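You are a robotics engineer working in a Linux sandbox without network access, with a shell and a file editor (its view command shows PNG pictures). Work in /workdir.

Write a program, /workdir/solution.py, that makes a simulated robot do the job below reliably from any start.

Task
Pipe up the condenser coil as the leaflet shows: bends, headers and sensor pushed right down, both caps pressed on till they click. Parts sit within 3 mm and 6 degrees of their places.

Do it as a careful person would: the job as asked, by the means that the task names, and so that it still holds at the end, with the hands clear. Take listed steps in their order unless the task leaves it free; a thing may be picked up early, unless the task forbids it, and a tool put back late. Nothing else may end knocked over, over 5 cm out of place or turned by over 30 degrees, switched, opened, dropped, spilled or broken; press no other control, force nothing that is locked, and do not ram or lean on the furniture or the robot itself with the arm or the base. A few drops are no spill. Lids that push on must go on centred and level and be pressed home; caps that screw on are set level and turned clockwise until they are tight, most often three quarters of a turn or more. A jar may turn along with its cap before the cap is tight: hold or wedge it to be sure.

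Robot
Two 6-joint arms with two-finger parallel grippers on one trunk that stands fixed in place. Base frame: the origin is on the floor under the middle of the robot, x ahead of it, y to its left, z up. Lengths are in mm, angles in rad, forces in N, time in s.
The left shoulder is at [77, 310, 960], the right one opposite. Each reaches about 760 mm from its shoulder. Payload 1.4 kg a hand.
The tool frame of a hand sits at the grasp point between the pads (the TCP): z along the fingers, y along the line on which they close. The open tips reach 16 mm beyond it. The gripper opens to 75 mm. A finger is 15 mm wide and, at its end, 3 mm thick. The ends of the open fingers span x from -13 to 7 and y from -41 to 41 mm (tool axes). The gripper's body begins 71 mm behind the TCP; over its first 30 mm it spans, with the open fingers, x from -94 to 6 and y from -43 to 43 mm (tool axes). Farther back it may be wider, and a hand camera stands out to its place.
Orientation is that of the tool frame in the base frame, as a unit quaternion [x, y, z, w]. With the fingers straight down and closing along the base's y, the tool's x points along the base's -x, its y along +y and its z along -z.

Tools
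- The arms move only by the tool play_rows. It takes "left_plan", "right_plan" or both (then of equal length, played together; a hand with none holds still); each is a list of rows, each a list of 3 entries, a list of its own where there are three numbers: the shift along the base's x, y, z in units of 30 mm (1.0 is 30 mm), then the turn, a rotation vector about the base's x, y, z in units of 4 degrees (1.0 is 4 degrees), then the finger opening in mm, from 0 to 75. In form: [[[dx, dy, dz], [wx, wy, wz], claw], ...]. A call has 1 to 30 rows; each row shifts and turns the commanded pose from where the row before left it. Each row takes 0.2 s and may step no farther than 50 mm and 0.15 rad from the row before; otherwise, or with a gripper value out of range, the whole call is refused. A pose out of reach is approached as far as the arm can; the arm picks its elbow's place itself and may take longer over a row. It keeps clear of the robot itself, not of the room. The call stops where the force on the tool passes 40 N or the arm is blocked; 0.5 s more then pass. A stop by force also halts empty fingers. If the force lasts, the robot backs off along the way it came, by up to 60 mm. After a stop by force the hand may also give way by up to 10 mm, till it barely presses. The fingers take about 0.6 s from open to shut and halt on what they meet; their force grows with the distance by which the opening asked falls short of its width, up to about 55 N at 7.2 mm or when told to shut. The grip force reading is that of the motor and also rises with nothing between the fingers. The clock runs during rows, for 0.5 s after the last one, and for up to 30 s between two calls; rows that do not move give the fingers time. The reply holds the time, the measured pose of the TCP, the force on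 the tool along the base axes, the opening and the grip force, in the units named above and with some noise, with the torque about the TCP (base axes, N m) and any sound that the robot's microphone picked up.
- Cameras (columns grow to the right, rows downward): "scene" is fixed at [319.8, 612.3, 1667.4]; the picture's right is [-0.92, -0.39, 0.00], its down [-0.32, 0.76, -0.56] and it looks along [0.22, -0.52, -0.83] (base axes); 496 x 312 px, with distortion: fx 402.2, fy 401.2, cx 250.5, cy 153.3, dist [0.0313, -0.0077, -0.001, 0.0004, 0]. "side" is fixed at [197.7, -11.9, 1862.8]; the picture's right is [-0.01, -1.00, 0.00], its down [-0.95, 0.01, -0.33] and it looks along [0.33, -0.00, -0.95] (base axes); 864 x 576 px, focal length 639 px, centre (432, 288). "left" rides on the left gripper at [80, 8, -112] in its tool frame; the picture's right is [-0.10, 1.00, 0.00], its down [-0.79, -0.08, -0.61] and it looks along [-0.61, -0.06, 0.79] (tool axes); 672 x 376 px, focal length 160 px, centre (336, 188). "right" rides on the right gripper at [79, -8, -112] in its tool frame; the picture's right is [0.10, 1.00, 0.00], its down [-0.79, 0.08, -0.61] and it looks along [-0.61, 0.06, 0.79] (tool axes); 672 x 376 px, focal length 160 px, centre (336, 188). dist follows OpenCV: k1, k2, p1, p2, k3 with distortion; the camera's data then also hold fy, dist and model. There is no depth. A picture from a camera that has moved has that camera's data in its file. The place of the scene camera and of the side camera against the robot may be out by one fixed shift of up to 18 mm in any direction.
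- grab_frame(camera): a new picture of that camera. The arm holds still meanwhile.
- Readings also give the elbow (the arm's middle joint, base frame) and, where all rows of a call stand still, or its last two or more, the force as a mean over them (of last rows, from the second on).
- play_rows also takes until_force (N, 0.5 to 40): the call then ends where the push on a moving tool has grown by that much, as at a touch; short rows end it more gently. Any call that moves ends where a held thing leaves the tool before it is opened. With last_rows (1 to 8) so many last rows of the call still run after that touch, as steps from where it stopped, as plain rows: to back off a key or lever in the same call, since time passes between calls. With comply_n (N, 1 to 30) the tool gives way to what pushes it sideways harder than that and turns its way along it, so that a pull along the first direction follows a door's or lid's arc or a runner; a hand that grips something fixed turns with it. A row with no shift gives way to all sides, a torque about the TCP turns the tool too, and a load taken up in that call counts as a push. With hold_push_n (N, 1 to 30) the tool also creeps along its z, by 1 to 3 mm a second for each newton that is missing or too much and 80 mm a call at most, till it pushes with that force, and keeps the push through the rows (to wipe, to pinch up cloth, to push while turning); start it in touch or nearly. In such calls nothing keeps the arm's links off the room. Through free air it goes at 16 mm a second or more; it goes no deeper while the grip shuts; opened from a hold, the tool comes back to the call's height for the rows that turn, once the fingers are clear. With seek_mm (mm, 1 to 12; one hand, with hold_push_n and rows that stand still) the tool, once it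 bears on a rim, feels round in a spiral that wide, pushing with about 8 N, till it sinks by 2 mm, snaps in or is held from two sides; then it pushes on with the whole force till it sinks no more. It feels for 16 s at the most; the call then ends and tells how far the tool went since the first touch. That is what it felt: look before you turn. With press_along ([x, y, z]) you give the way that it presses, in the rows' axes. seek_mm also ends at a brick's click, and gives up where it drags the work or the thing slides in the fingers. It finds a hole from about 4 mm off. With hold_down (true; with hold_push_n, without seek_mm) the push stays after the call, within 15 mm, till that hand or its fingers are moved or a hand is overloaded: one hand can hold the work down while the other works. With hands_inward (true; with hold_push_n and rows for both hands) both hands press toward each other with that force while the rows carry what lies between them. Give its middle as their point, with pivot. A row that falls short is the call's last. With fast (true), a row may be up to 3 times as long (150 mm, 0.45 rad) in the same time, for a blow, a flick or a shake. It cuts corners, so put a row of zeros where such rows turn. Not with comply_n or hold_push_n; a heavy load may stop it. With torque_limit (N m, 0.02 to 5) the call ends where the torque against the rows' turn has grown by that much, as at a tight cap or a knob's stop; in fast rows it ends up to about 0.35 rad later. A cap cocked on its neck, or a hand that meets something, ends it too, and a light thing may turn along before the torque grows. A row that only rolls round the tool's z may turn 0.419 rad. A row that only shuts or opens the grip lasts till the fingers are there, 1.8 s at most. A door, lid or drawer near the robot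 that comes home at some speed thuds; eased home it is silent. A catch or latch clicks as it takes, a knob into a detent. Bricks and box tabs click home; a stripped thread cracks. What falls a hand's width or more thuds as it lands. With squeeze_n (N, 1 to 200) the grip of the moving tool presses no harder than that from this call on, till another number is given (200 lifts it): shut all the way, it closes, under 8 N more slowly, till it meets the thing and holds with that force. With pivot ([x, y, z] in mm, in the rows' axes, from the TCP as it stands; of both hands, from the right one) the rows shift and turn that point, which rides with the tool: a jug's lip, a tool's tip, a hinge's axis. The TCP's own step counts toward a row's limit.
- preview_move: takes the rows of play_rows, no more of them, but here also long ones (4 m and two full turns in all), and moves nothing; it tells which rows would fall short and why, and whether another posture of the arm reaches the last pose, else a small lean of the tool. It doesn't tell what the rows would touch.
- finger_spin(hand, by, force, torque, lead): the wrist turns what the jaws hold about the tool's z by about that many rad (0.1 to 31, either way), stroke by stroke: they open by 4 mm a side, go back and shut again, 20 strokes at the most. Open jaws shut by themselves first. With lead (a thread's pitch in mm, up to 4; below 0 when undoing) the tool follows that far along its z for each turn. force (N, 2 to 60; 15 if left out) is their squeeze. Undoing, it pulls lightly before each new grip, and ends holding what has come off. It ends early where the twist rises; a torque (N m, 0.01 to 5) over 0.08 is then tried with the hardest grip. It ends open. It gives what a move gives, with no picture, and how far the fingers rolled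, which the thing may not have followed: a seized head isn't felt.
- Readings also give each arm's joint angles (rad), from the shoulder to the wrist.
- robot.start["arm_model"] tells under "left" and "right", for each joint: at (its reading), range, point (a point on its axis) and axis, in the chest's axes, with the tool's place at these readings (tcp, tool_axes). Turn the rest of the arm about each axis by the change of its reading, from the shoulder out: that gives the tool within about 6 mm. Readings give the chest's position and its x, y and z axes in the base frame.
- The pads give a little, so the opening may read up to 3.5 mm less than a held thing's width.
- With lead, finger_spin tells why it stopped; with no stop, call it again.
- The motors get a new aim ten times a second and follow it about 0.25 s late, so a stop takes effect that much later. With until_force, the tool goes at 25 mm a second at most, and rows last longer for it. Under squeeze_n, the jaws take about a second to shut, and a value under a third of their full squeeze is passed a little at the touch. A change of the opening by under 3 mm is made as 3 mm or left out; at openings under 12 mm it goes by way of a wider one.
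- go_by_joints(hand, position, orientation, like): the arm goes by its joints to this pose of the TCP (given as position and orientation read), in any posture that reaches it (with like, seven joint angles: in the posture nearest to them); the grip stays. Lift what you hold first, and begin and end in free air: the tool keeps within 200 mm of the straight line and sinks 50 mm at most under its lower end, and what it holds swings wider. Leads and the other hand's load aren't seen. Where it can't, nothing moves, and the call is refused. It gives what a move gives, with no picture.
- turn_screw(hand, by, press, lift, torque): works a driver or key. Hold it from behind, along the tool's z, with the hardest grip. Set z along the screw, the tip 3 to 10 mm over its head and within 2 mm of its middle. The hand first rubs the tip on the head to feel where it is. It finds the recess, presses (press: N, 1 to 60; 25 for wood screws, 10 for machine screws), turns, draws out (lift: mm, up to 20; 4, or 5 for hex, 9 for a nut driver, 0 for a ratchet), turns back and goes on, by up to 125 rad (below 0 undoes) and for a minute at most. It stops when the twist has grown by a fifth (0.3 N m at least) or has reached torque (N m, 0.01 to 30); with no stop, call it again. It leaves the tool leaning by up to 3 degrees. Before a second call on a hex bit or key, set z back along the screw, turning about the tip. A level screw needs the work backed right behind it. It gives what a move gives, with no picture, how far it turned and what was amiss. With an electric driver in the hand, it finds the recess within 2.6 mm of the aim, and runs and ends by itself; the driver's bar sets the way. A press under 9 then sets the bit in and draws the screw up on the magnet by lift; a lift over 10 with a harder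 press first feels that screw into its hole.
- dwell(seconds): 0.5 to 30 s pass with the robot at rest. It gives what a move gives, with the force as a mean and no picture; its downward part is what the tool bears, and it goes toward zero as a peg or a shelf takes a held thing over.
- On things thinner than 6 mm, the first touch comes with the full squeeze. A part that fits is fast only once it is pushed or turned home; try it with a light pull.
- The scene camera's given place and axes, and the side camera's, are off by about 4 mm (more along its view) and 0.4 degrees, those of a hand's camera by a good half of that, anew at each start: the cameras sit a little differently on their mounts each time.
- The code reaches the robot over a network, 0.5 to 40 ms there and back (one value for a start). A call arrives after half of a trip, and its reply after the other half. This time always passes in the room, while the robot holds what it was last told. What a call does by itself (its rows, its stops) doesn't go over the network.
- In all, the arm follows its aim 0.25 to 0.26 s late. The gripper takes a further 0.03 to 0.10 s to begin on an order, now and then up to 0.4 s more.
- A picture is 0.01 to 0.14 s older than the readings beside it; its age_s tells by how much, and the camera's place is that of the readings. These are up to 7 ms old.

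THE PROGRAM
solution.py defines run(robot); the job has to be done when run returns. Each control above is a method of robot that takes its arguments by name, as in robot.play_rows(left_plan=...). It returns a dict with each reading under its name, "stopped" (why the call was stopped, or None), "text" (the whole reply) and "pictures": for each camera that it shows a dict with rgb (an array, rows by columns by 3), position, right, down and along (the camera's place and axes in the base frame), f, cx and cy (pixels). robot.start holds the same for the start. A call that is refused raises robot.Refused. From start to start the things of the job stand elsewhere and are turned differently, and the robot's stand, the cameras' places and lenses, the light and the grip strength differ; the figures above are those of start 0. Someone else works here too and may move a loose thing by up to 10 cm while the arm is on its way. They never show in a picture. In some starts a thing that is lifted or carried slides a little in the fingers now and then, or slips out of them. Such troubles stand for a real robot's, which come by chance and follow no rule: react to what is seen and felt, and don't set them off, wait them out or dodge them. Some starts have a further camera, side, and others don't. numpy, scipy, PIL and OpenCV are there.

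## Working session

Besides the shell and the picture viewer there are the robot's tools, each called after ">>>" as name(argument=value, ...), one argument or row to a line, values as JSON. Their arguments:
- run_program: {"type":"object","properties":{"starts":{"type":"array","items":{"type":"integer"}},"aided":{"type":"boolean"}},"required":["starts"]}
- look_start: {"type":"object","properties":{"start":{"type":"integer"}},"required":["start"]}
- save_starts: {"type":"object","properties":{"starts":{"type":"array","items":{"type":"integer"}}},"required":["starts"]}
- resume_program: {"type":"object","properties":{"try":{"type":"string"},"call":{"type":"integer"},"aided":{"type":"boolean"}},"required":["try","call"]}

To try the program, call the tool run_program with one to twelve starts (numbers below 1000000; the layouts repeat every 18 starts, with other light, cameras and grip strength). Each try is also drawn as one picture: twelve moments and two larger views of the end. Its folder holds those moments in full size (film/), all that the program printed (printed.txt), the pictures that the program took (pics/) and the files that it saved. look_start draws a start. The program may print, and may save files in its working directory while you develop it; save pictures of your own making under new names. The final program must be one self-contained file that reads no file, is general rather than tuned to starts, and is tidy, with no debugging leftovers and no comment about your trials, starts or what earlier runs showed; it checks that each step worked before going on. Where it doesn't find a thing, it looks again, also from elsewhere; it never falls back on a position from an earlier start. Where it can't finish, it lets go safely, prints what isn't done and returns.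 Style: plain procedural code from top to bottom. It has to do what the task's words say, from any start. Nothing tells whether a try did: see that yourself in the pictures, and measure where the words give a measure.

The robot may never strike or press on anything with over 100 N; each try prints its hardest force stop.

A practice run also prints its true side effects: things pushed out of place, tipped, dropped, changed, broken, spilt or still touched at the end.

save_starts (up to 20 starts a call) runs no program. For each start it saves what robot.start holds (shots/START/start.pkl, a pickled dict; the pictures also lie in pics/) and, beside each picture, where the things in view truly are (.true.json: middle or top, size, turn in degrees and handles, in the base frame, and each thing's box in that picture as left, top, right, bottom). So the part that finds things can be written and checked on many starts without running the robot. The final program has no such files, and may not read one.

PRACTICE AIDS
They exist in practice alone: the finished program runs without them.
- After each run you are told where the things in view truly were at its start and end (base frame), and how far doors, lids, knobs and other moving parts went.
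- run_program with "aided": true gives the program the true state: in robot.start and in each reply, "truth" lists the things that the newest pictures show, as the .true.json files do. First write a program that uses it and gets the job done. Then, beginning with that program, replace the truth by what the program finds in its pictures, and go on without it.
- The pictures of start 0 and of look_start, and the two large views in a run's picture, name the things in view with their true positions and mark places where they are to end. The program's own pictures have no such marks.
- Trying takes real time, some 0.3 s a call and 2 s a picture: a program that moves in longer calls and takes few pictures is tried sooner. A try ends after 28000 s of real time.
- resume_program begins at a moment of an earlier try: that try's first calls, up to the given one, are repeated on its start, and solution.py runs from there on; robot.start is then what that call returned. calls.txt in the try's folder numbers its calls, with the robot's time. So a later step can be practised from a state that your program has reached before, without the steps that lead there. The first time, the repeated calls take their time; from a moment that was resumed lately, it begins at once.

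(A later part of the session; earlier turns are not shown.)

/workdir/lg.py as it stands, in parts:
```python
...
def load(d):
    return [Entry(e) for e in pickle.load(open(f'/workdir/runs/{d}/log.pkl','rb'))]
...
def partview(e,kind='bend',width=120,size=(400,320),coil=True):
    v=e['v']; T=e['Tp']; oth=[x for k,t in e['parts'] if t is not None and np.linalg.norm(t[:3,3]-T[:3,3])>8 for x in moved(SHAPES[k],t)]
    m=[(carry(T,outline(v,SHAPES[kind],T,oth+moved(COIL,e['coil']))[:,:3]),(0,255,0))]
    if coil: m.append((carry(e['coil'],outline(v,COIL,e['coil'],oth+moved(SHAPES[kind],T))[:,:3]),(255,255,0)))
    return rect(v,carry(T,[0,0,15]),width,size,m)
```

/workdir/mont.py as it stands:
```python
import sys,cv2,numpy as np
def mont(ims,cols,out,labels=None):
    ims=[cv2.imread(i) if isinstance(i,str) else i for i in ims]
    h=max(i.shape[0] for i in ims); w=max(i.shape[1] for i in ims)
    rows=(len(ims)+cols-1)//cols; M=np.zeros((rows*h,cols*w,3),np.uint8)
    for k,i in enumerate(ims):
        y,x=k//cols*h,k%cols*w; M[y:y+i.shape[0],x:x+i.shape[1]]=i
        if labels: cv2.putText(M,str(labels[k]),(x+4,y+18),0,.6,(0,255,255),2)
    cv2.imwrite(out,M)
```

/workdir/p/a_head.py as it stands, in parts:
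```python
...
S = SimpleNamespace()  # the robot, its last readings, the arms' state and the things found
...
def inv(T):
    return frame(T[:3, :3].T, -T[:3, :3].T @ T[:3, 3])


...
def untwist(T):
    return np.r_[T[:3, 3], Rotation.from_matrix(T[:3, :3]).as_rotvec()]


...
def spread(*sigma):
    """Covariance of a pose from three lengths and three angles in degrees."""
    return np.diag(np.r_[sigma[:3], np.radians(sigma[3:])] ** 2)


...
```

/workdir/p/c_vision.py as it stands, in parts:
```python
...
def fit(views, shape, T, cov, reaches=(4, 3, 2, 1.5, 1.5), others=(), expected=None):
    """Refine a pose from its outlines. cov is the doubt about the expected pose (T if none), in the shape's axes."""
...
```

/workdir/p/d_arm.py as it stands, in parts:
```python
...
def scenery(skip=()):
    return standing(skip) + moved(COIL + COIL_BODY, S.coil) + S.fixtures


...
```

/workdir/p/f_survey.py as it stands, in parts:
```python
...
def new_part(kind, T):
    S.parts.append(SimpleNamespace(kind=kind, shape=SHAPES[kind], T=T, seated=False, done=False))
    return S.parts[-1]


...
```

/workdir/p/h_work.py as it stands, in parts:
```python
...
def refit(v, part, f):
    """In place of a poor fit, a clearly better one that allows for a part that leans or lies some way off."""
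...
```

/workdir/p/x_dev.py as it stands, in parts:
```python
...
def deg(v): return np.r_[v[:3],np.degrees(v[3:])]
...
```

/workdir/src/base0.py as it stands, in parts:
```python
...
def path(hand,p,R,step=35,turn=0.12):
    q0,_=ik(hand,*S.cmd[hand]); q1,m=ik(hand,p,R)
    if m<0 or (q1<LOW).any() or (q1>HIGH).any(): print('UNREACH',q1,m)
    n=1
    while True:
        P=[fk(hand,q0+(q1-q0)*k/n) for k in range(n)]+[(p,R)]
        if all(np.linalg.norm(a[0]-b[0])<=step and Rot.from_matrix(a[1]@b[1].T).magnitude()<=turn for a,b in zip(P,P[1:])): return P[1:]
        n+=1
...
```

```bash
cd /workdir; cat > t62.py <<'EOF'
from lg import *
import builtins,os
print=builtins.print
def note(*a): pass
refit.__globals__['note']=note
ims=[];names=[];n=0;poor=0
for d in sorted(os.listdir('runs')):
  if d[:3] not in sys.argv[1:] or not os.path.exists(f'runs/{d}/log.pkl'): continue
  for e in load(d):
    if e['tag']=='pre':
        S.coil=e['coil']; S.fixtures=e['fixtures']; S.parts=[]; T=e['Tp']
        same=[(np.linalg.norm(t[:3,3]-T[:3,3]),k) for k,(kind,t) in enumerate(e['parts']) if t is not None and kind==e['kind']]
        me=min(same)[1]
        for k,(kind,t) in enumerate(e['parts']):
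            if t is not None:
                p=new_part(kind,t)
                if k==me: part=p
        v=e['v']; n+=1
        f0=fit([v],part.shape,T,spread(1,1,1,.3,.3,.5),(1.5,),scenery([part]))
        if f0.score>0.65: continue
        poor+=1
        f=refit(v,part,f0)
        if f is not f0:
            print(d,e['time'],e['kind'],round(f0.score,2),f0.count,'->',round(f.score,2),f.count,deg(untwist(inv(T)@f.T)))
            for X,nm in ((T,'old'),(f.T,'new')):
                e['Tp']=X; ims.append(partview(e,e['kind'],220 if 'header' in e['kind'] else 100,(330,260),False)); names.append('%s %.0f %s'%(d[-3:],e['time'],nm))
print(n,poor)
mont(ims[:36],6,'v/a.png',names[:36])
EOF
time python3 t62.py 035 043; python3 t59.py | tail -32
```

```text
035_start255 409.2 bend 0.64 76 -> 0.84 90 [ 0.22 -0.21 -0.73  0.05 -0.6   0.05]
035_start260 293.0 bend 0.46 45 -> 0.72 63 [ 0.61  3.79 -1.38 -0.69  0.09  0.  ]
035_start260 374.5 bend 0.54 52 -> 0.8 66 [ 0.51  1.76 -1.43 -0.43 -0.67 -0.23]
035_start260 455.9 bend 0.46 46 -> 0.74 65 [ 0.32  2.66 -1.58 -0.36  0.16  0.01]
035_start260 994.0 inlet header 0.19 76 -> 0.85 247 [  3.93   1.97 -12.83   1.49  -2.94   0.4 ]
035_start260 1065.8 inlet header 0.2 75 -> 0.82 231 [  3.62   1.92 -11.55   1.46  -2.74   0.41]
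035_start260 1212.7 inlet header 0.19 81 -> 0.85 271 [  2.75   1.38 -12.36   1.56  -2.8    0.07]
035_start260 1294.9 inlet header 0.18 138 -> 0.81 620 [-7.06 -3.48  4.82 -0.12  0.81 -0.5 ]
035_start260 1372.0 inlet header 0.24 100 -> 0.83 277 [ 3.07  1.59 -9.59  1.27 -2.32  0.19]
035_start260 1445.1 inlet header 0.18 85 -> 0.81 265 [  5.44   3.16 -13.25   1.69  -3.03   0.67]
035_start260 1529.1 inlet header 0.17 132 -> 0.74 565 [-7.39 -3.22  5.53  0.15  0.93 -0.43]
035_start260 1605.9 inlet header 0.23 105 -> 0.84 291 [  4.15   2.14 -10.27   1.2   -2.39   0.42]
043_start260 255.3 bend 0.51 50 -> 0.67 63 [ 0.19 -3.8  -1.55  0.75 -0.27 -0.01]
043_start260 351.7 bend 0.47 45 -> 0.66 57 [ 0.11  4.44 -1.57 -0.69  0.79 -0.13]
043_start260 926.9 inlet header 0.44 341 -> 0.79 578 [-5.28 -2.62  0.54 -0.13  0.03 -0.17]
043_start260 938.8 inlet header 0.42 317 -> 0.73 510 [-6.54 -3.15  0.82  0.11 -0.11 -0.3 ]
043_start260 1029.2 inlet header 0.52 267 -> 0.83 439 [ 0.24 17.3   2.56 16.69 -0.01 -0.14]
043_start260 1035.7 inlet header 0.29 231 -> 0.77 603 [-6.98 16.04  2.56 16.45  0.09 -0.  ]
043_start260 1117.9 inlet header 0.6 370 -> 0.85 524 [ 0.33 17.78  2.75 17.08  0.   -0.02]
043_start260 1124.5 inlet header 0.38 287 -> 0.66 502 [-0.6  15.65  2.32 16.   -0.07 -0.29]
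043_start260 1130.1 inlet header 0.29 221 -> 0.76 547 [-3.14 15.96  2.81 16.19 -0.18 -0.48]
043_start260 1216.4 inlet header 0.57 351 -> 0.81 507 [-0.1  17.1   2.51 16.49  0.01 -0.12]
043_start260 1223.0 inlet header 0.36 275 -> 0.67 510 [-0.64 15.58  2.33 16.   -0.09 -0.43]
043_start260 1232.6 inlet header 0.33 240 -> 0.72 508 [-1.65 13.92  3.38 15.8  -0.09 -0.35]
043_start260 1236.7 inlet header 0.32 224 -> 0.72 501 [-2.   13.29  3.53 15.84 -0.31 -0.36]
043_start260 1318.2 inlet header 0.52 300 -> 0.82 493 [-0.93 16.54  2.1  16.51  0.08 -0.3 ]
043_start260 1324.7 inlet header 0.37 280 -> 0.69 526 [-1.61 15.64  2.45 16.01  0.01 -0.54]
043_start260 1404.7 inlet header 0.5 280 -> 0.83 463 [-0.6  16.21  2.05 16.21  0.03 -0.34]
043_start260 1411.2 inlet header 0.36 274 -> 0.74 573 [ 1.29 17.    2.47 16.11  0.11 -0.33]
043_start260 1498.3 inlet header 0.6 360 -> 0.84 516 [-0.35 16.9   2.35 16.55  0.01 -0.13]
043_start260 1504.8 inlet header 0.39 299 -> 0.71 539 [-0.48 15.63  2.39 15.84 -0.01 -0.5 ]
043_start260 1514.4 inlet header 0.32 227 -> 0.7 481 [-1.11 14.6   2.71 15.47 -0.24 -0.44]
043_start260 1595.4 inlet header 0.57 352 -> 0.86 533 [-0.26 16.84  2.36 16.56  0.02  0.02]
043_start260 1601.9 inlet header 0.38 289 -> 0.69 529 [-0.55 15.77  2.37 16.02 -0.07 -0.44]
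043_start260 1611.7 inlet header 0.32 228 -> 0.7 477 [-1.59 13.9   3.48 15.93 -0.14 -0.23]
043_start260 1615.7 inlet header 0.35 242 -> 0.75 510 [-1.84 13.24  3.48 15.68 -0.14 -0.14]
043_start260 1695.9 inlet header 0.54 304 -> 0.86 496 [-0.28 16.96  2.37 16.53 -0.01 -0.03]
043_start260 1702.4 inlet header 0.31 236 -> 0.67 507 [-2.   15.99  2.36 16.11 -0.12 -0.37]
043_start260 1783.6 inlet header 0.54 281 -> 0.85 455 [ 0.19 16.41  2.27 15.87 -0.01 -0.04]
043_start260 1790.3 inlet header 0.4 301 -> 0.77 593 [ 1.87 17.03  2.31 16.05 -0.03 -0.3 ]
043_start260 1804.4 inlet header 0.23 166 -> 0.74 447 [-24.32   9.65   3.58  15.78  -0.03  -0.22]
043_start280 665.9 bend 0.64 129 -> 0.87 176 [ 2.04  0.59 -1.52  1.09 -0.57  0.18]
859 70
2 [ -4.4  66.5  36.8  15.4  33.6 -30. ] [ 734. -227.  925.] 10.4 [ 664. -211.  842.  816. -222.  842.] [ 659. -335.  884.] [12.]
3 [ -4.5  63.5  36.   19.3  33.5 -30.2] [ 727. -228.  954.] 9.7 [ 657. -212.  872.  809. -223.  872.] [ 652. -336.  914.] [12.]
4 [ -4.7  60.5  35.2  23.2  33.4 -30.3] [ 718. -229.  983.] 9.0 [ 649. -213.  900.  800. -224.  900.] [ 643. -337.  942.] [12.]
5 [ -4.8  57.5  34.4  27.2  33.2 -30.5] [ 708. -229. 1011.] 8.3 [ 638. -214.  929.  790. -225.  929.] [ 633. -338.  971.] [12.]
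6 [ -5.   54.5  33.5  31.1  33.1 -30.6] [ 696. -230. 1039.] 7.7 [ 626. -215.  956.  778. -226.  956.] [ 621. -338.  998.] [12.]
7 [ -5.1  51.5  32.7  35.   33.  -30.7] [ 682. -230. 1066.] 7.1 [ 613. -215.  983.  764. -226.  983.] [ 607. -339. 1025.] [12.]
8 [ -2.6  51.7  33.   35.4  39.4 -26.6] [ 685. -215. 1054.] 7.3 [ 611. -197.  976.  761. -219.  965.] [ 600. -319. 1022.] [12.]
9 [ -0.   51.9  33.3  35.8  45.8 -22.6] [ 687. -201. 1042.] 7.5 [ 609. -178.  969.  756. -211.  949.] [ 593. -298. 1019.] [12.]
10 [  2.5  52.   33.6  36.1  52.2 -18.5] [ 687. -186. 1031.] 7.7 [ 607. -160.  963.  750. -205.  935.] [ 585. -276. 1016.] [12.]
11 [  5.   52.2  33.9  36.5  58.6 -14.4] [ 687. -172. 1021.] 8.0 [ 606. -141.  956.  743. -198.  922.] [ 577. -254. 1014.] [12.]
12 [  7.6  52.4  34.2  36.9  65.  -10.3] [ 685. -159. 1012.] 8.2 [ 604. -123.  950.  734. -191.  912.] [ 569. -232. 1012.] [12.]
13 [10.1 52.6 34.5 37.2 71.4 -6.2] [ 683. -146. 1004.] 8.4 [ 603. -105.  944.  725. -185.  903.] [ 560. -209. 1010.] [12.]
14 [12.7 52.7 34.8 37.6 77.8 -2.1] [ 680. -134.  997.] 8.7 [ 601.  -87.  937.  715. -178.  895.] [ 553. -186. 1007.] [12.]
15 [15.2 52.9 35.1 38.  84.2  2. ] [ 676. -122.  991.] 8.9 [ 601.  -70.  931.  705. -172.  890.] [ 545. -162. 1005.] [12.]
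16 [17.7 53.1 35.4 38.3 90.6  6.1] [ 671. -110.  986.] 9.2 [ 600.  -54.  926.  695. -165.  886.] [ 537. -139. 1002.] [12.]
17 [20.3 53.3 35.7 38.7 96.9 10.2] [665. -99. 982.] 9.4 [ 599.  -38.  920.  685. -158.  883.] [ 530. -116.  998.] [12.]
18 [ 22.8  53.4  36.   39.1 103.3  14.3] [659. -89. 979.] 9.7 [ 599.  -24.  915.  674. -151.  882.] [522. -94. 994.] [12.]
19 [ 25.4  53.6  36.3  39.4 109.7  18.4] [652. -78. 977.] 10.0 [ 599.  -10.  911.  664. -144.  882.] [516. -72. 990.] [12.]
20 [ 27.9  53.8  36.6  39.8 116.1  22.5] [645. -68. 977.] 10.2 [ 599.    2.  907.  654. -137.  883.] [509. -50. 986.] [12.]
21 [ 30.4  54.   36.9  40.2 122.5  26.5] [637. -58. 977.] 10.5 [ 600.   14.  905.  644. -130.  886.] [503. -30. 981.] [12.]
22 [ 33.   54.1  37.2  40.5 128.9  30.6] [629. -49. 979.] 10.8 [ 600.   25.  904.  635. -123.  890.] [497. -10. 976.] [12.]
23 [ 35.5  54.3  37.5  40.9 135.3  34.7] [620. -39. 983.] 11.0 [ 600.   34.  905.  625. -115.  895.] [491.   8. 971.] [12.]
24 [ 38.1  54.5  37.8  41.3 141.7  38.8] [610. -29. 988.] 11.3 [ 600.   43.  907.  616. -108.  902.] [485.  25. 967.] [12.]
25 [ 40.6  54.7  38.1  41.6 148.1  42.9] [599. -20. 994.] 11.6 [ 599.   52.  912.  607. -100.  909.] [480.  42. 963.] [12.]
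26 [ 43.1  54.8  38.4  42.  154.5  47. ] [ 588.  -10. 1001.] 11.9 [598.  60. 918. 598. -92. 918.] [474.  57. 960.] [12.]
27 [ 42.9  58.8  34.3  41.7 154.3  46.5] [597.  -5. 986.] 8.3 [607.  65. 904. 607. -87. 904.] [484.  62. 946.] [12.]
28 [ 42.7  61.2  31.8  41.5 154.2  46.3] [602.  -2. 977.] 6.4 [612.  68. 895. 612. -84. 895.] [489.  65. 937.] [12.]
29 [ 42.7  62.4  30.6  41.4 154.2  46.1] [604.  -1. 972.] 5.6 [615.  69. 890. 615. -83. 890.] [491.  66. 932.] [12.]
30 [ 42.6  62.8  30.2  41.3 154.2  46.1] [605.  -1. 971.] 5.3 [616.  70. 888. 615. -82. 888.] [492.  67. 930.] [12.]
31 [ 42.6  62.8  30.2  41.3 154.2  46.1] [605.  -1. 971.] 5.3 [616.  70. 888. 615. -82. 888.] [492.  67. 930.] [12.]
32 [ 42.6  62.8  30.2  41.3 154.2  46.1] [605.  -1. 971.] 5.3 [616.  70. 888. 615. -82. 888.] [492.  67. 930.] [12.]
33 [ 42.6  62.8  30.2  41.3 154.2  46.1] [605.  -1. 971.] 5.3 [616.  70. 888. 615. -82. 888.] [492.  67. 930.] [12.]
real	0m32.369s
user	0m31.934s
sys	0m0.636s
```

View /workdir/v/a.png

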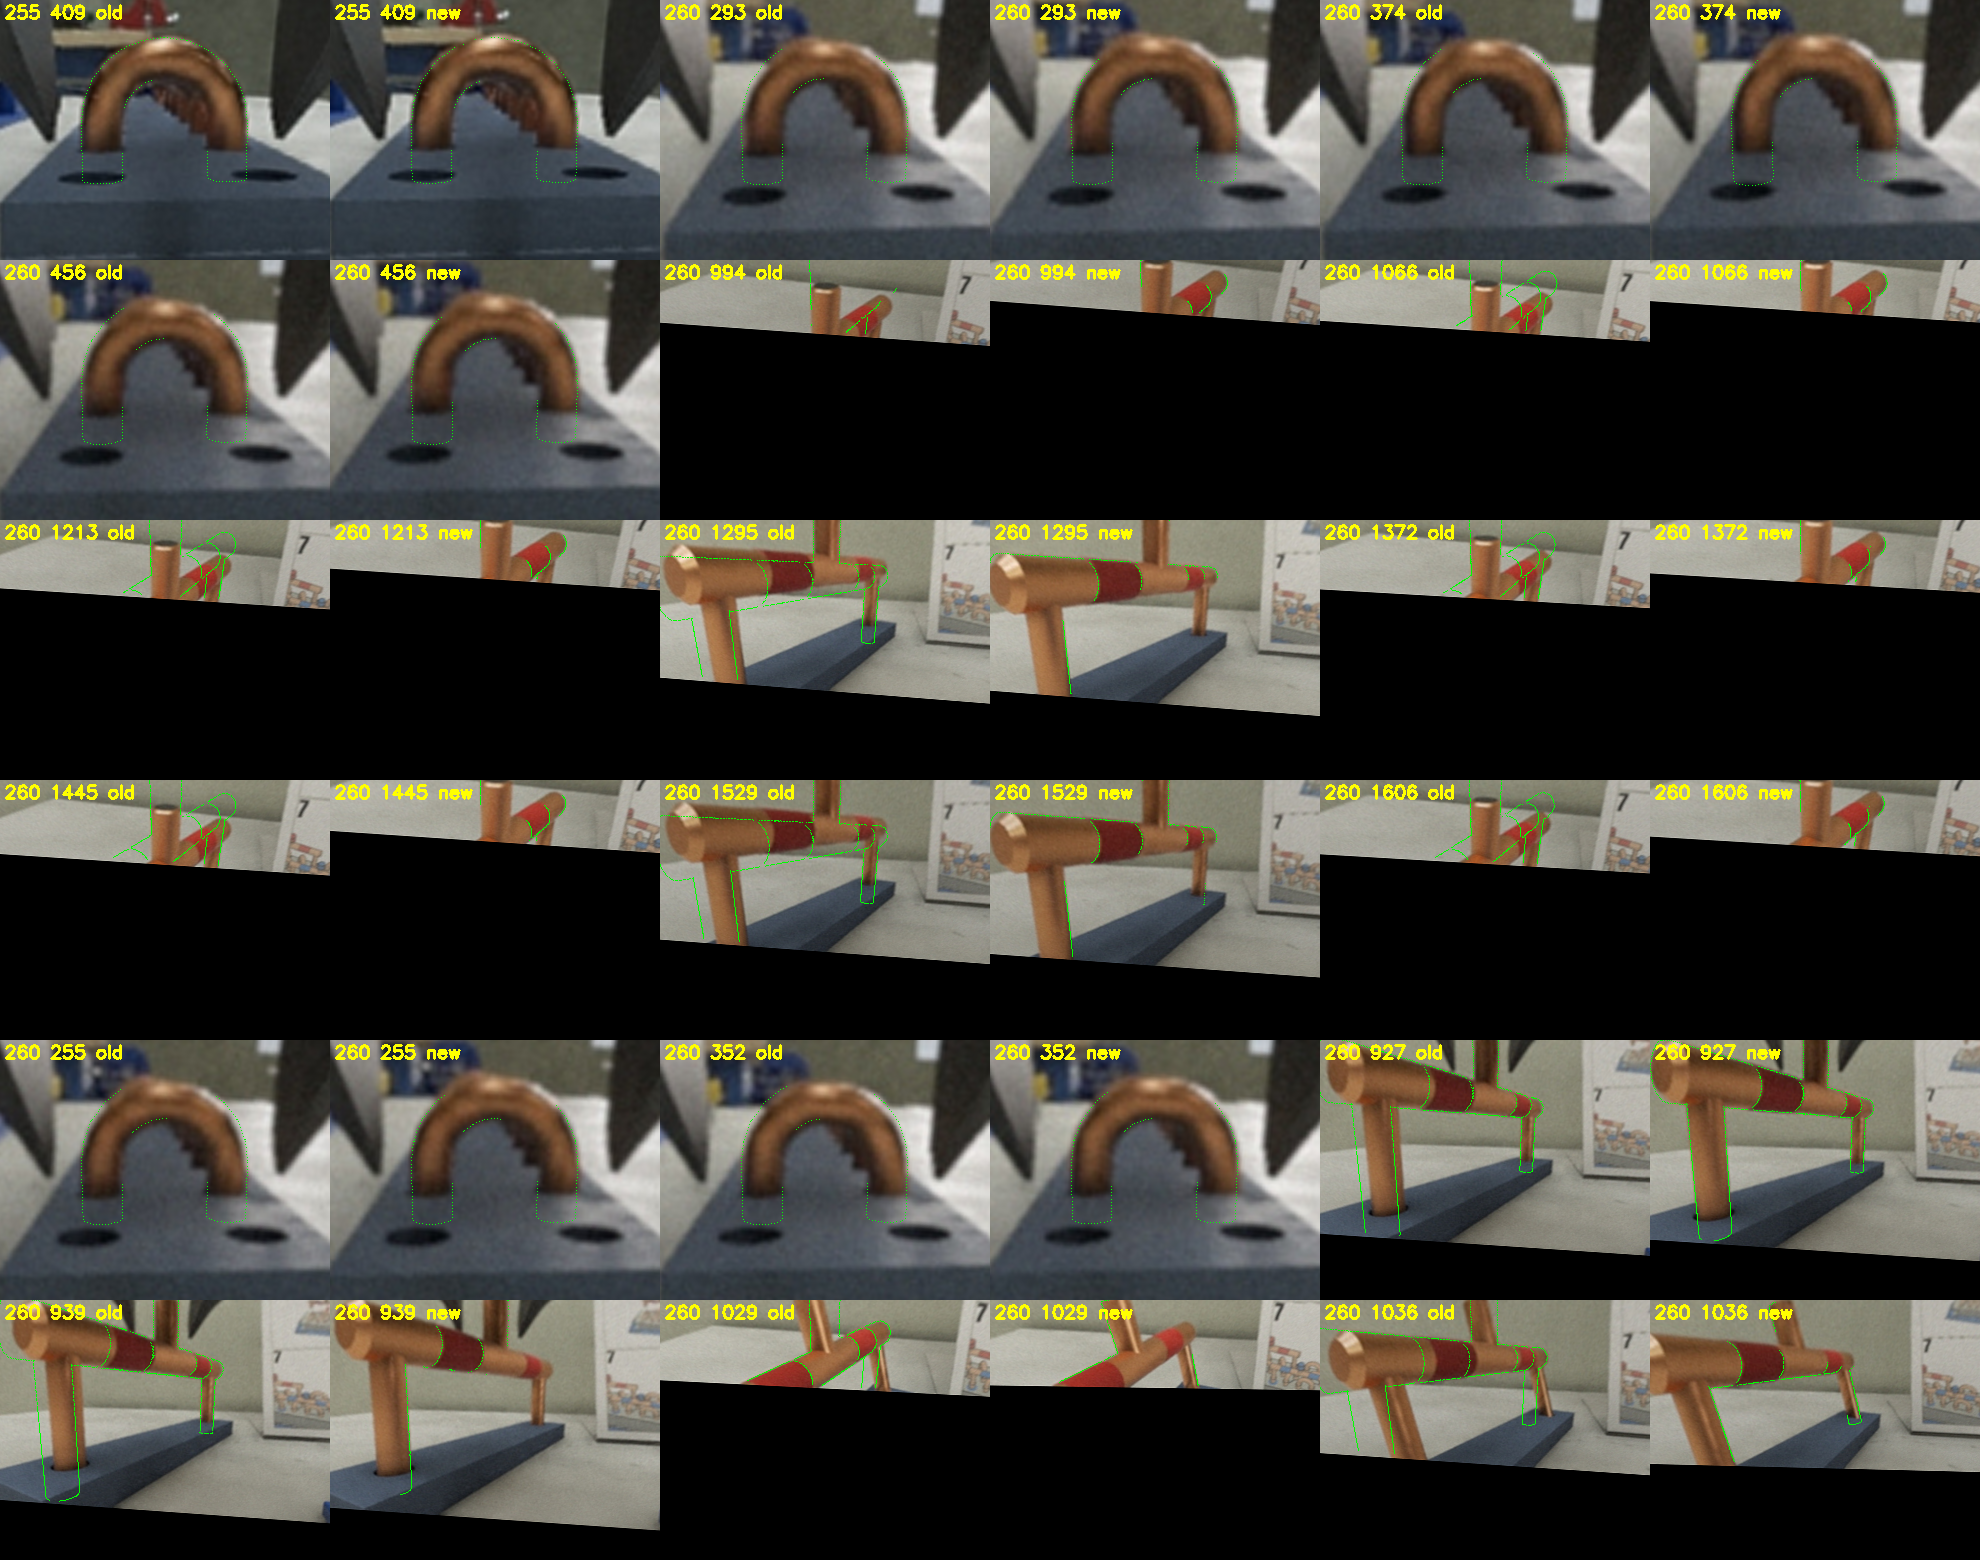

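>>> run_program(
  starts=[260,277,291,292,293,300,302,296],
  aided=true,
)

```text
start 260: the program ran to its end; ended at 2113 s after 723 calls; force stops 0; side effects: none; picture: runs/045_start260/film.png
truly, at the start (base frame, mm): copper coil bend middle [500.0, 173.0, 766.0], turned -4.0 degrees; copper coil bend middle [497.0, 131.0, 766.0], turned -4.0 degrees; copper coil bend middle [494.0, 89.0, 766.0], turned -4.0 degrees; copper coil bend middle [492.0, 47.0, 766.0], turned -4.0 degrees; copper coil bend middle [489.0, 5.0, 766.0], turned -4.0 degrees; copper coil bend middle [486.0, -37.0, 766.0], turned -4.0 degrees; copper coil bend middle [483.0, -79.0, 766.0], turned -4.0 degrees; copper coil bend middle [481.0, -121.0, 766.0], turned -4.0 degrees; copper coil bend middle [478.0, -163.0, 766.0], turned -4.0 degrees; copper coil bend middle [475.0, -204.0, 766.0], turned -4.0 degrees; inlet header middle [774.0, 341.0, 793.0], turned -15.0 degrees; outlet header middle [677.0, -211.0, 793.0], turned -1.0 degrees; yellow coil sensor middle [567.0, -277.0, 767.0], turned 10.0 degrees; red header cap middle [605.0, 312.0, 749.0], turned 125.0 degrees; blue header cap middle [710.0, -333.0, 749.0], turned -111.0 degrees
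truly, at the end (base frame, mm): copper coil bend middle [688.0, 136.0, 862.0], turned 90.0 degrees; copper coil bend middle [655.0, 117.0, 862.0], turned 90.0 degrees; copper coil bend middle [622.0, 135.0, 862.0], turned 90.0 degrees; copper coil bend middle [639.0, 183.0, 862.0], turned -30.0 degrees; copper coil bend middle [638.0, 31.0, 862.0], turned -30.0 degrees; copper coil bend middle [672.0, -83.0, 862.0], turned 30.0 degrees; copper coil bend middle [671.0, 69.0, 862.0], turned 30.0 degrees; copper coil bend middle [622.0, -16.0, 862.0], turned -89.0 degrees; copper coil bend middle [655.0, -36.0, 862.0], turned -90.0 degrees; copper coil bend middle [688.0, -17.0, 862.0], turned -90.0 degrees; inlet header middle [688.0, 117.0, 889.0], turned -90.0 degrees; outlet header middle [622.0, 2.0, 889.0], turned 90.0 degrees; yellow coil sensor middle [685.0, -117.0, 862.0], turned 27.0 degrees; red header cap middle [688.0, 117.0, 931.0], turned 110.0 degrees; blue header cap middle [622.0, 2.0, 931.0], turned -80.0 degrees; sensor holder block middle [620.0, -295.0, 747.0], turned -90.0 degrees
inlet header: a pose is out of reach 848.3 []
inlet header: a pose is out of reach 939.2 []
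inlet header: a pose is out of reach 1057.9 []
inlet header: a pose is out of reach 1166.8 []
inlet header: a pose is out of reach 1276.7 []
inlet header: a pose is out of reach 1385.2 []
inlet header: a move was refused (row 1 steps farther than a row can; nothing moved) 1508.0 []
all parts are seated
time 2112.9

start 277: the program ran to its end; ended at 1728 s after 560 calls; force stops 0; side effects: none; picture: runs/045_start277/film.png
truly, at the start (base frame, mm): copper coil bend middle [483.0, 156.0, 766.0], turned 5.0 degrees; copper coil bend middle [487.0, 114.0, 766.0], turned 5.0 degrees; copper coil bend middle [490.0, 72.0, 766.0], turned 5.0 degrees; copper coil bend middle [494.0, 30.0, 766.0], turned 5.0 degrees; copper coil bend middle [497.0, -12.0, 766.0], turned 5.0 degrees; copper coil bend middle [501.0, -53.0, 766.0], turned 5.0 degrees; copper coil bend middle [504.0, -95.0, 766.0], turned 5.0 degrees; copper coil bend middle [507.0, -137.0, 766.0], turned 5.0 degrees; copper coil bend middle [511.0, -179.0, 766.0], turned 5.0 degrees; copper coil bend middle [514.0, -221.0, 766.0], turned 5.0 degrees; inlet header middle [599.0, 346.0, 793.0], turned 24.0 degrees; outlet header middle [742.0, -208.0, 793.0], turned -4.0 degrees; yellow coil sensor middle [555.0, -335.0, 767.0], turned 177.0 degrees; red header cap middle [780.0, 398.0, 749.0], turned -163.0 degrees; blue header cap middle [741.0, -276.0, 749.0], turned -52.0 degrees; bend holder block middle [499.0, -32.0, 747.0], turned -85.0 degrees
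truly, at the end (base frame, mm): copper coil bend middle [688.0, 136.0, 862.0], turned 90.0 degrees; copper coil bend middle [655.0, 116.0, 862.0], turned 90.0 degrees; copper coil bend middle [622.0, 136.0, 862.0], turned 91.0 degrees; copper coil bend middle [638.0, 184.0, 862.0], turned -29.0 degrees; copper coil bend middle [638.0, 31.0, 862.0], turned -30.0 degrees; copper coil bend middle [672.0, -83.0, 862.0], turned 30.0 degrees; copper coil bend middle [671.0, 69.0, 862.0], turned 30.0 degrees; copper coil bend middle [622.0, -17.0, 862.0], turned -90.0 degrees; copper coil bend middle [655.0, -36.0, 862.0], turned 91.0 degrees; copper coil bend middle [688.0, -17.0, 862.0], turned -90.0 degrees; inlet header middle [688.0, 117.0, 889.0], turned -90.0 degrees; outlet header middle [622.0, 2.0, 889.0], turned -90.0 degrees; yellow coil sensor middle [685.0, -117.0, 862.0], turned -123.0 degrees; red header cap middle [688.0, 117.0, 931.0], turned 171.0 degrees; blue header cap middle [622.0, 2.0, 931.0], turned -23.0 degrees; header holder block middle [592.0, 343.0, 747.0], turned -67.0 degrees
all parts are seated
time 1728.0

start 291: the program ran to its end; ended at 1699 s after 588 calls; force stops 0; side effects: none; picture: runs/045_start291/film.png
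truly, at the start (base frame, mm): copper coil bend middle [482.0, 182.0, 761.0], turned 100.0 degrees; copper coil bend middle [482.0, 87.0, 766.0], turned 3.0 degrees; copper coil bend middle [485.0, 46.0, 766.0], turned 3.0 degrees; copper coil bend middle [487.0, 4.0, 766.0], turned 3.0 degrees; copper coil bend middle [490.0, -38.0, 766.0], turned 3.0 degrees; copper coil bend middle [492.0, -80.0, 766.0], turned 3.0 degrees; copper coil bend middle [495.0, -122.0, 766.0], turned 3.0 degrees; copper coil bend middle [497.0, -164.0, 766.0], turned 3.0 degrees; copper coil bend middle [500.0, -206.0, 766.0], turned 3.0 degrees; copper coil bend middle [502.0, -248.0, 766.0], turned 3.0 degrees; inlet header middle [708.0, 255.0, 793.0], turned -20.0 degrees; outlet header middle [683.0, -265.0, 793.0], turned 9.0 degrees; yellow coil sensor middle [486.0, -394.0, 767.0], turned -92.0 degrees; red header cap middle [561.0, 242.0, 749.0], turned -120.0 degrees; blue header cap middle [765.0, -412.0, 749.0], turned -10.0 degrees; bend holder block middle [491.0, -59.0, 747.0], turned -87.0 degrees
truly, at the end (base frame, mm): copper coil bend middle [688.0, 86.0, 862.0], turned -90.0 degrees; copper coil bend middle [655.0, 67.0, 862.0], turned 90.0 degrees; copper coil bend middle [622.0, 86.0, 862.0], turned 90.0 degrees; copper coil bend middle [639.0, 133.0, 862.0], turned -31.0 degrees; copper coil bend middle [638.0, -19.0, 862.0], turned -30.0 degrees; copper coil bend middle [671.0, -134.0, 862.0], turned 30.0 degrees; copper coil bend middle [672.0, 19.0, 862.0], turned 30.0 degrees; copper coil bend middle [622.0, -66.0, 862.0], turned -91.0 degrees; copper coil bend middle [655.0, -86.0, 862.0], turned -90.0 degrees; copper coil bend middle [688.0, -67.0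, 862.0], turned 90.0 degrees; inlet header middle [688.0, 67.0, 889.0], turned -90.0 degrees; outlet header middle [622.0, -48.0, 889.0], turned 90.0 degrees; yellow coil sensor middle [685.0, -167.0, 862.0], turned -65.0 degrees; red header cap middle [688.0, 67.0, 931.0], turned -150.0 degrees; blue header cap middle [622.0, -48.0, 931.0], turned -13.0 degrees; sensor holder block middle [620.0, -345.0, 747.0], turned -90.0 degrees
bend: the part is out of reach 1423.3 []
bend: the part is out of reach 1551.7 []
bend: the part is out of reach 1683.5 []
not done: step 4 (bend)
time 1699.1

start 292: the program ran to its end; ended at 1822 s after 602 calls; force stops 4, the hardest at 40 N; side effects: none; picture: runs/045_start292/film.png
truly, at the start (base frame, mm): copper coil bend middle [501.0, 285.0, 766.0], turned 0.0 degrees; copper coil bend middle [501.0, 243.0, 766.0], turned 0.0 degrees; copper coil bend middle [501.0, 201.0, 766.0], turned 0.0 degrees; copper coil bend middle [501.0, 159.0, 766.0], turned 0.0 degrees; copper coil bend middle [501.0, 117.0, 766.0], turned 0.0 degrees; copper coil bend middle [501.0, 75.0, 766.0], turned 0.0 degrees; copper coil bend middle [501.0, 33.0, 766.0], turned 0.0 degrees; copper coil bend middle [501.0, -9.0, 766.0], turned 0.0 degrees; copper coil bend middle [501.0, -51.0, 766.0], turned 0.0 degrees; copper coil bend middle [503.0, -181.0, 761.0], turned -30.0 degrees; inlet header middle [740.0, 392.0, 793.0], turned 6.0 degrees; outlet header middle [656.0, -160.0, 793.0], turned -8.0 degrees; yellow coil sensor middle [535.0, -276.0, 767.0], turned -15.0 degrees; red header cap middle [428.0, 318.0, 749.0], turned -30.0 degrees; blue header cap middle [757.0, -277.0, 749.0], turned -136.0 degrees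; bend holder block middle [501.0, 96.0, 747.0], turned -90.0 degrees
truly, at the end (base frame, mm): copper coil bend middle [688.0, 185.0, 862.0], turned 90.0 degrees; copper coil bend middle [688.0, 33.0, 862.0], turned 91.0 degrees; copper coil bend middle [655.0, 167.0, 862.0], turned 89.0 degrees; copper coil bend middle [655.0, 14.0, 862.0], turned 90.0 degrees; copper coil bend middle [622.0, 186.0, 862.0], turned 90.0 degrees; copper coil bend middle [639.0, 233.0, 862.0], turned -29.0 degrees; copper coil bend middle [672.0, 119.0, 862.0], turned 31.0 degrees; copper coil bend middle [639.0, 81.0, 862.0], turned -30.0 degrees; copper coil bend middle [671.0, -33.0, 862.0], turned 30.0 degrees; copper coil bend middle [622.0, 34.0, 862.0], turned -90.0 degrees; inlet header middle [688.0, 167.0, 889.0], turned 90.0 degrees; outlet header middle [622.0, 53.0, 889.0], turned 90.0 degrees; yellow coil sensor middle [685.0, -67.0, 862.0], turned 16.0 degrees; red header cap middle [688.0, 167.0, 931.0], turned -44.0 degrees; blue header cap middle [622.0, 53.0, 931.0], turned -127.0 degrees; sensor holder block middle [620.0, -245.0, 747.0], turned -90.0 degrees
inlet header: the arm is held up 951.7 []
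inlet header: the arm is held up 1088.7 []
all parts are seated
time 1821.6

start 293: the program ran to its end; ended at 1679 s after 553 calls; force stops 0; side effects: none; picture: runs/045_start293/film.png
truly, at the start (base frame, mm): copper coil bend middle [471.0, 221.0, 766.0], turned 2.0 degrees; copper coil bend middle [473.0, 179.0, 766.0], turned 2.0 degrees; copper coil bend middle [475.0, 137.0, 766.0], turned 2.0 degrees; copper coil bend middle [476.0, 95.0, 766.0], turned 2.0 degrees; copper coil bend middle [478.0, 54.0, 766.0], turned 2.0 degrees; copper coil bend middle [480.0, 12.0, 766.0], turned 2.0 degrees; copper coil bend middle [482.0, -30.0, 766.0], turned 2.0 degrees; copper coil bend middle [484.0, -72.0, 766.0], turned 2.0 degrees; copper coil bend middle [485.0, -114.0, 766.0], turned 2.0 degrees; copper coil bend middle [487.0, -156.0, 766.0], turned 2.0 degrees; inlet header middle [611.0, 305.0, 793.0], turned 12.0 degrees; outlet header middle [614.0, -259.0, 793.0], turned 2.0 degrees; yellow coil sensor middle [456.0, -242.0, 767.0], turned 98.0 degrees; red header cap middle [782.0, 357.0, 749.0], turned 95.0 degrees; blue header cap middle [770.0, -311.0, 749.0], turned -45.0 degrees
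truly, at the end (base frame, mm): copper coil bend middle [688.0, 86.0, 862.0], turned -90.0 degrees; copper coil bend middle [655.0, 67.0, 862.0], turned 90.0 degrees; copper coil bend middle [622.0, 85.0, 862.0], turned 90.0 degrees; copper coil bend middle [638.0, 133.0, 862.0], turned -30.0 degrees; copper coil bend middle [638.0, -19.0, 862.0], turned -29.0 degrees; copper coil bend middle [671.0, -134.0, 862.0], turned 30.0 degrees; copper coil bend middle [671.0, 19.0, 862.0], turned 30.0 degrees; copper coil bend middle [622.0, -67.0, 862.0], turned -90.0 degrees; copper coil bend middle [655.0, -86.0, 862.0], turned -90.0 degrees; copper coil bend middle [688.0, -66.0, 862.0], turned -90.0 degrees; inlet header middle [688.0, 67.0, 889.0], turned -90.0 degrees; outlet header middle [622.0, -48.0, 889.0], turned 90.0 degrees; yellow coil sensor middle [685.0, -167.0, 862.0], turned 130.0 degrees; red header cap middle [688.0, 67.0, 931.0], turned 96.0 degrees; blue header cap middle [622.0, -48.0, 931.0], turned -37.0 degrees; header holder block middle [608.0, 303.0, 747.0], turned -79.0 degrees
all parts are seated
time 1679.3

start 300: the program ran to its end; ended at 1377 s after 454 calls; force stops 0; side effects: none; picture: runs/045_start300/film.png
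truly, at the start (base frame, mm): copper coil bend middle [357.0, 200.0, 761.0], turned -110.0 degrees; copper coil bend middle [475.0, 197.0, 766.0], turned 0.0 degrees; copper coil bend middle [475.0, 155.0, 766.0], turned 0.0 degrees; copper coil bend middle [475.0, 113.0, 766.0], turned 0.0 degrees; copper coil bend middle [475.0, 71.0, 766.0], turned 0.0 degrees; copper coil bend middle [475.0, 29.0, 766.0], turned 0.0 degrees; copper coil bend middle [475.0, -13.0, 766.0], turned 0.0 degrees; copper coil bend middle [475.0, -55.0, 766.0], turned 0.0 degrees; copper coil bend middle [475.0, -97.0, 766.0], turned 0.0 degrees; copper coil bend middle [475.0, -248.0, 761.0], turned -28.0 degrees; inlet header middle [644.0, 346.0, 793.0], turned -26.0 degrees; outlet header middle [637.0, -224.0, 793.0], turned -2.0 degrees; yellow coil sensor middle [640.0, -319.0, 767.0], turned 88.0 degrees; red header cap middle [506.0, 346.0, 749.0], turned 167.0 degrees; blue header cap middle [787.0, -323.0, 749.0], turned 49.0 degrees; bend holder block middle [475.0, 50.0, 747.0], turned -90.0 degrees
truly, at the end (base frame, mm): copper coil bend middle [638.0, 136.0, 862.0], turned -90.0 degrees; copper coil bend middle [605.0, 116.0, 862.0], turned 90.0 degrees; copper coil bend middle [605.0, -35.0, 862.0], turned 89.0 degrees; copper coil bend middle [572.0, 136.0, 862.0], turned 90.0 degrees; copper coil bend middle [589.0, 184.0, 862.0], turned -30.0 degrees; copper coil bend middle [588.0, 31.0, 862.0], turned -29.0 degrees; copper coil bend middle [622.0, -83.0, 862.0], turned 31.0 degrees; copper coil bend middle [621.0, 69.0, 862.0], turned 30.0 degrees; copper coil bend middle [572.0, -16.0, 862.0], turned -91.0 degrees; copper coil bend middle [638.0, -16.0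, 862.0], turned -90.0 degrees; inlet header middle [639.0, 117.0, 889.0], turned -90.0 degrees; outlet header middle [573.0, 2.0, 889.0], turned 90.0 degrees; yellow coil sensor middle [635.0, -117.0, 862.0], turned 143.0 degrees; red header cap middle [639.0, 117.0, 931.0], turned 151.0 degrees; blue header cap middle [573.0, 2.0, 931.0], turned 46.0 degrees; sensor holder block middle [570.0, -295.0, 747.0], turned -90.0 degrees
all parts are seated
time 1377.3

start 302: the program ran to its end; ended at 1820 s after 612 calls; force stops 0; side effects: none; picture: runs/045_start302/film.png
truly, at the start (base frame, mm): copper coil bend middle [491.0, 319.0, 766.0], turned -2.0 degrees; copper coil bend middle [489.0, 277.0, 766.0], turned -2.0 degrees; copper coil bend middle [488.0, 235.0, 766.0], turned -2.0 degrees; copper coil bend middle [486.0, 193.0, 766.0], turned -2.0 degrees; copper coil bend middle [484.0, 151.0, 766.0], turned -2.0 degrees; copper coil bend middle [482.0, 110.0, 766.0], turned -2.0 degrees; copper coil bend middle [481.0, 68.0, 766.0], turned -2.0 degrees; copper coil bend middle [479.0, 26.0, 766.0], turned -2.0 degrees; copper coil bend middle [477.0, -16.0, 766.0], turned -2.0 degrees; copper coil bend middle [472.0, -112.0, 761.0], turned 176.0 degrees; inlet header middle [678.0, 357.0, 793.0], turned 7.0 degrees; outlet header middle [679.0, -170.0, 793.0], turned -6.0 degrees; yellow coil sensor middle [477.0, -313.0, 767.0], turned -86.0 degrees; red header cap middle [797.0, 432.0, 749.0], turned 105.0 degrees; blue header cap middle [786.0, -268.0, 749.0], turned -160.0 degrees; bend holder block middle [483.0, 131.0, 747.0], turned -92.0 degrees
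truly, at the end (base frame, mm): copper coil bend middle [688.0, 186.0, 862.0], turned -90.0 degrees; copper coil bend middle [688.0, 34.0, 862.0], turned 90.0 degrees; copper coil bend middle [655.0, 166.0, 862.0], turned 90.0 degrees; copper coil bend middle [622.0, 186.0, 862.0], turned 90.0 degrees; copper coil bend middle [622.0, 34.0, 862.0], turned 90.0 degrees; copper coil bend middle [638.0, 234.0, 862.0], turned -30.0 degrees; copper coil bend middle [672.0, 119.0, 862.0], turned 30.0 degrees; copper coil bend middle [639.0, 81.0, 862.0], turned -30.0 degrees; copper coil bend middle [671.0, -33.0, 862.0], turned 30.0 degrees; copper coil bend middle [655.0, 14.0, 862.0], turned 90.0 degrees; inlet header middle [688.0, 167.0, 889.0], turned -90.0 degrees; outlet header middle [622.0, 52.0, 889.0], turned 90.0 degrees; yellow coil sensor middle [685.0, -67.0, 862.0], turned -55.0 degrees; red header cap middle [688.0, 167.0, 931.0], turned 80.0 degrees; blue header cap middle [622.0, 52.0, 931.0], turned -135.0 degrees; bend holder block middle [483.0, 131.0, 747.0], turned -93.0 degrees
bend: the arm is held up 678.1 []
all parts are seated
time 1820.2

start 296: the program ran to its end; ended at 2117 s after 735 calls; force stops 0; side effects: none; picture: runs/045_start296/film.png
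truly, at the start (base frame, mm): copper coil bend middle [500.0, 173.0, 766.0], turned -4.0 degrees; copper coil bend middle [497.0, 131.0, 766.0], turned -4.0 degrees; copper coil bend middle [494.0, 89.0, 766.0], turned -4.0 degrees; copper coil bend middle [492.0, 47.0, 766.0], turned -4.0 degrees; copper coil bend middle [489.0, 5.0, 766.0], turned -4.0 degrees; copper coil bend middle [486.0, -37.0, 766.0], turned -4.0 degrees; copper coil bend middle [483.0, -79.0, 766.0], turned -4.0 degrees; copper coil bend middle [481.0, -121.0, 766.0], turned -4.0 degrees; copper coil bend middle [478.0, -163.0, 766.0], turned -4.0 degrees; copper coil bend middle [475.0, -204.0, 766.0], turned -4.0 degrees; inlet header middle [774.0, 341.0, 793.0], turned -15.0 degrees; outlet header middle [677.0, -211.0, 793.0], turned -1.0 degrees; yellow coil sensor middle [567.0, -277.0, 767.0], turned 10.0 degrees; red header cap middle [605.0, 312.0, 749.0], turned 125.0 degrees; blue header cap middle [710.0, -333.0, 749.0], turned -111.0 degrees
truly, at the end (base frame, mm): copper coil bend middle [688.0, 136.0, 862.0], turned 90.0 degrees; copper coil bend middle [655.0, 117.0, 862.0], turned 90.0 degrees; copper coil bend middle [622.0, 136.0, 862.0], turned 90.0 degrees; copper coil bend middle [639.0, 183.0, 862.0], turned -30.0 degrees; copper coil bend middle [639.0, 31.0, 862.0], turned -30.0 degrees; copper coil bend middle [671.0, -84.0, 862.0], turned 30.0 degrees; copper coil bend middle [672.0, 69.0, 862.0], turned 30.0 degrees; copper coil bend middle [622.0, -16.0, 862.0], turned -90.0 degrees; copper coil bend middle [655.0, -36.0, 862.0], turned -90.0 degrees; copper coil bend middle [688.0, -17.0, 862.0], turned -90.0 degrees; inlet header middle [688.0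, 117.0, 889.0], turned -90.0 degrees; outlet header middle [622.0, 2.0, 889.0], turned 90.0 degrees; yellow coil sensor middle [685.0, -117.0, 862.0], turned 41.0 degrees; red header cap middle [605.0, 312.0, 749.0], turned 125.0 degrees; blue header cap middle [622.0, 2.0, 931.0], turned -80.0 degrees; sensor holder block middle [620.0, -295.0, 747.0], turned -90.0 degrees
inlet header: a pose is out of reach 942.9 []
inlet header: a pose is out of reach 1029.1 []
inlet header: a pose is out of reach 1114.9 []
inlet header: the arm is held up 1207.5 []
inlet header: the arm is held up 1296.3 []
inlet header: the part is not seen in its seat 1474.1 []
inlet header: the part is out of reach 1583.4 []
not done: step 11 (inlet header), step 13 (red cap)
time 2117.2
```

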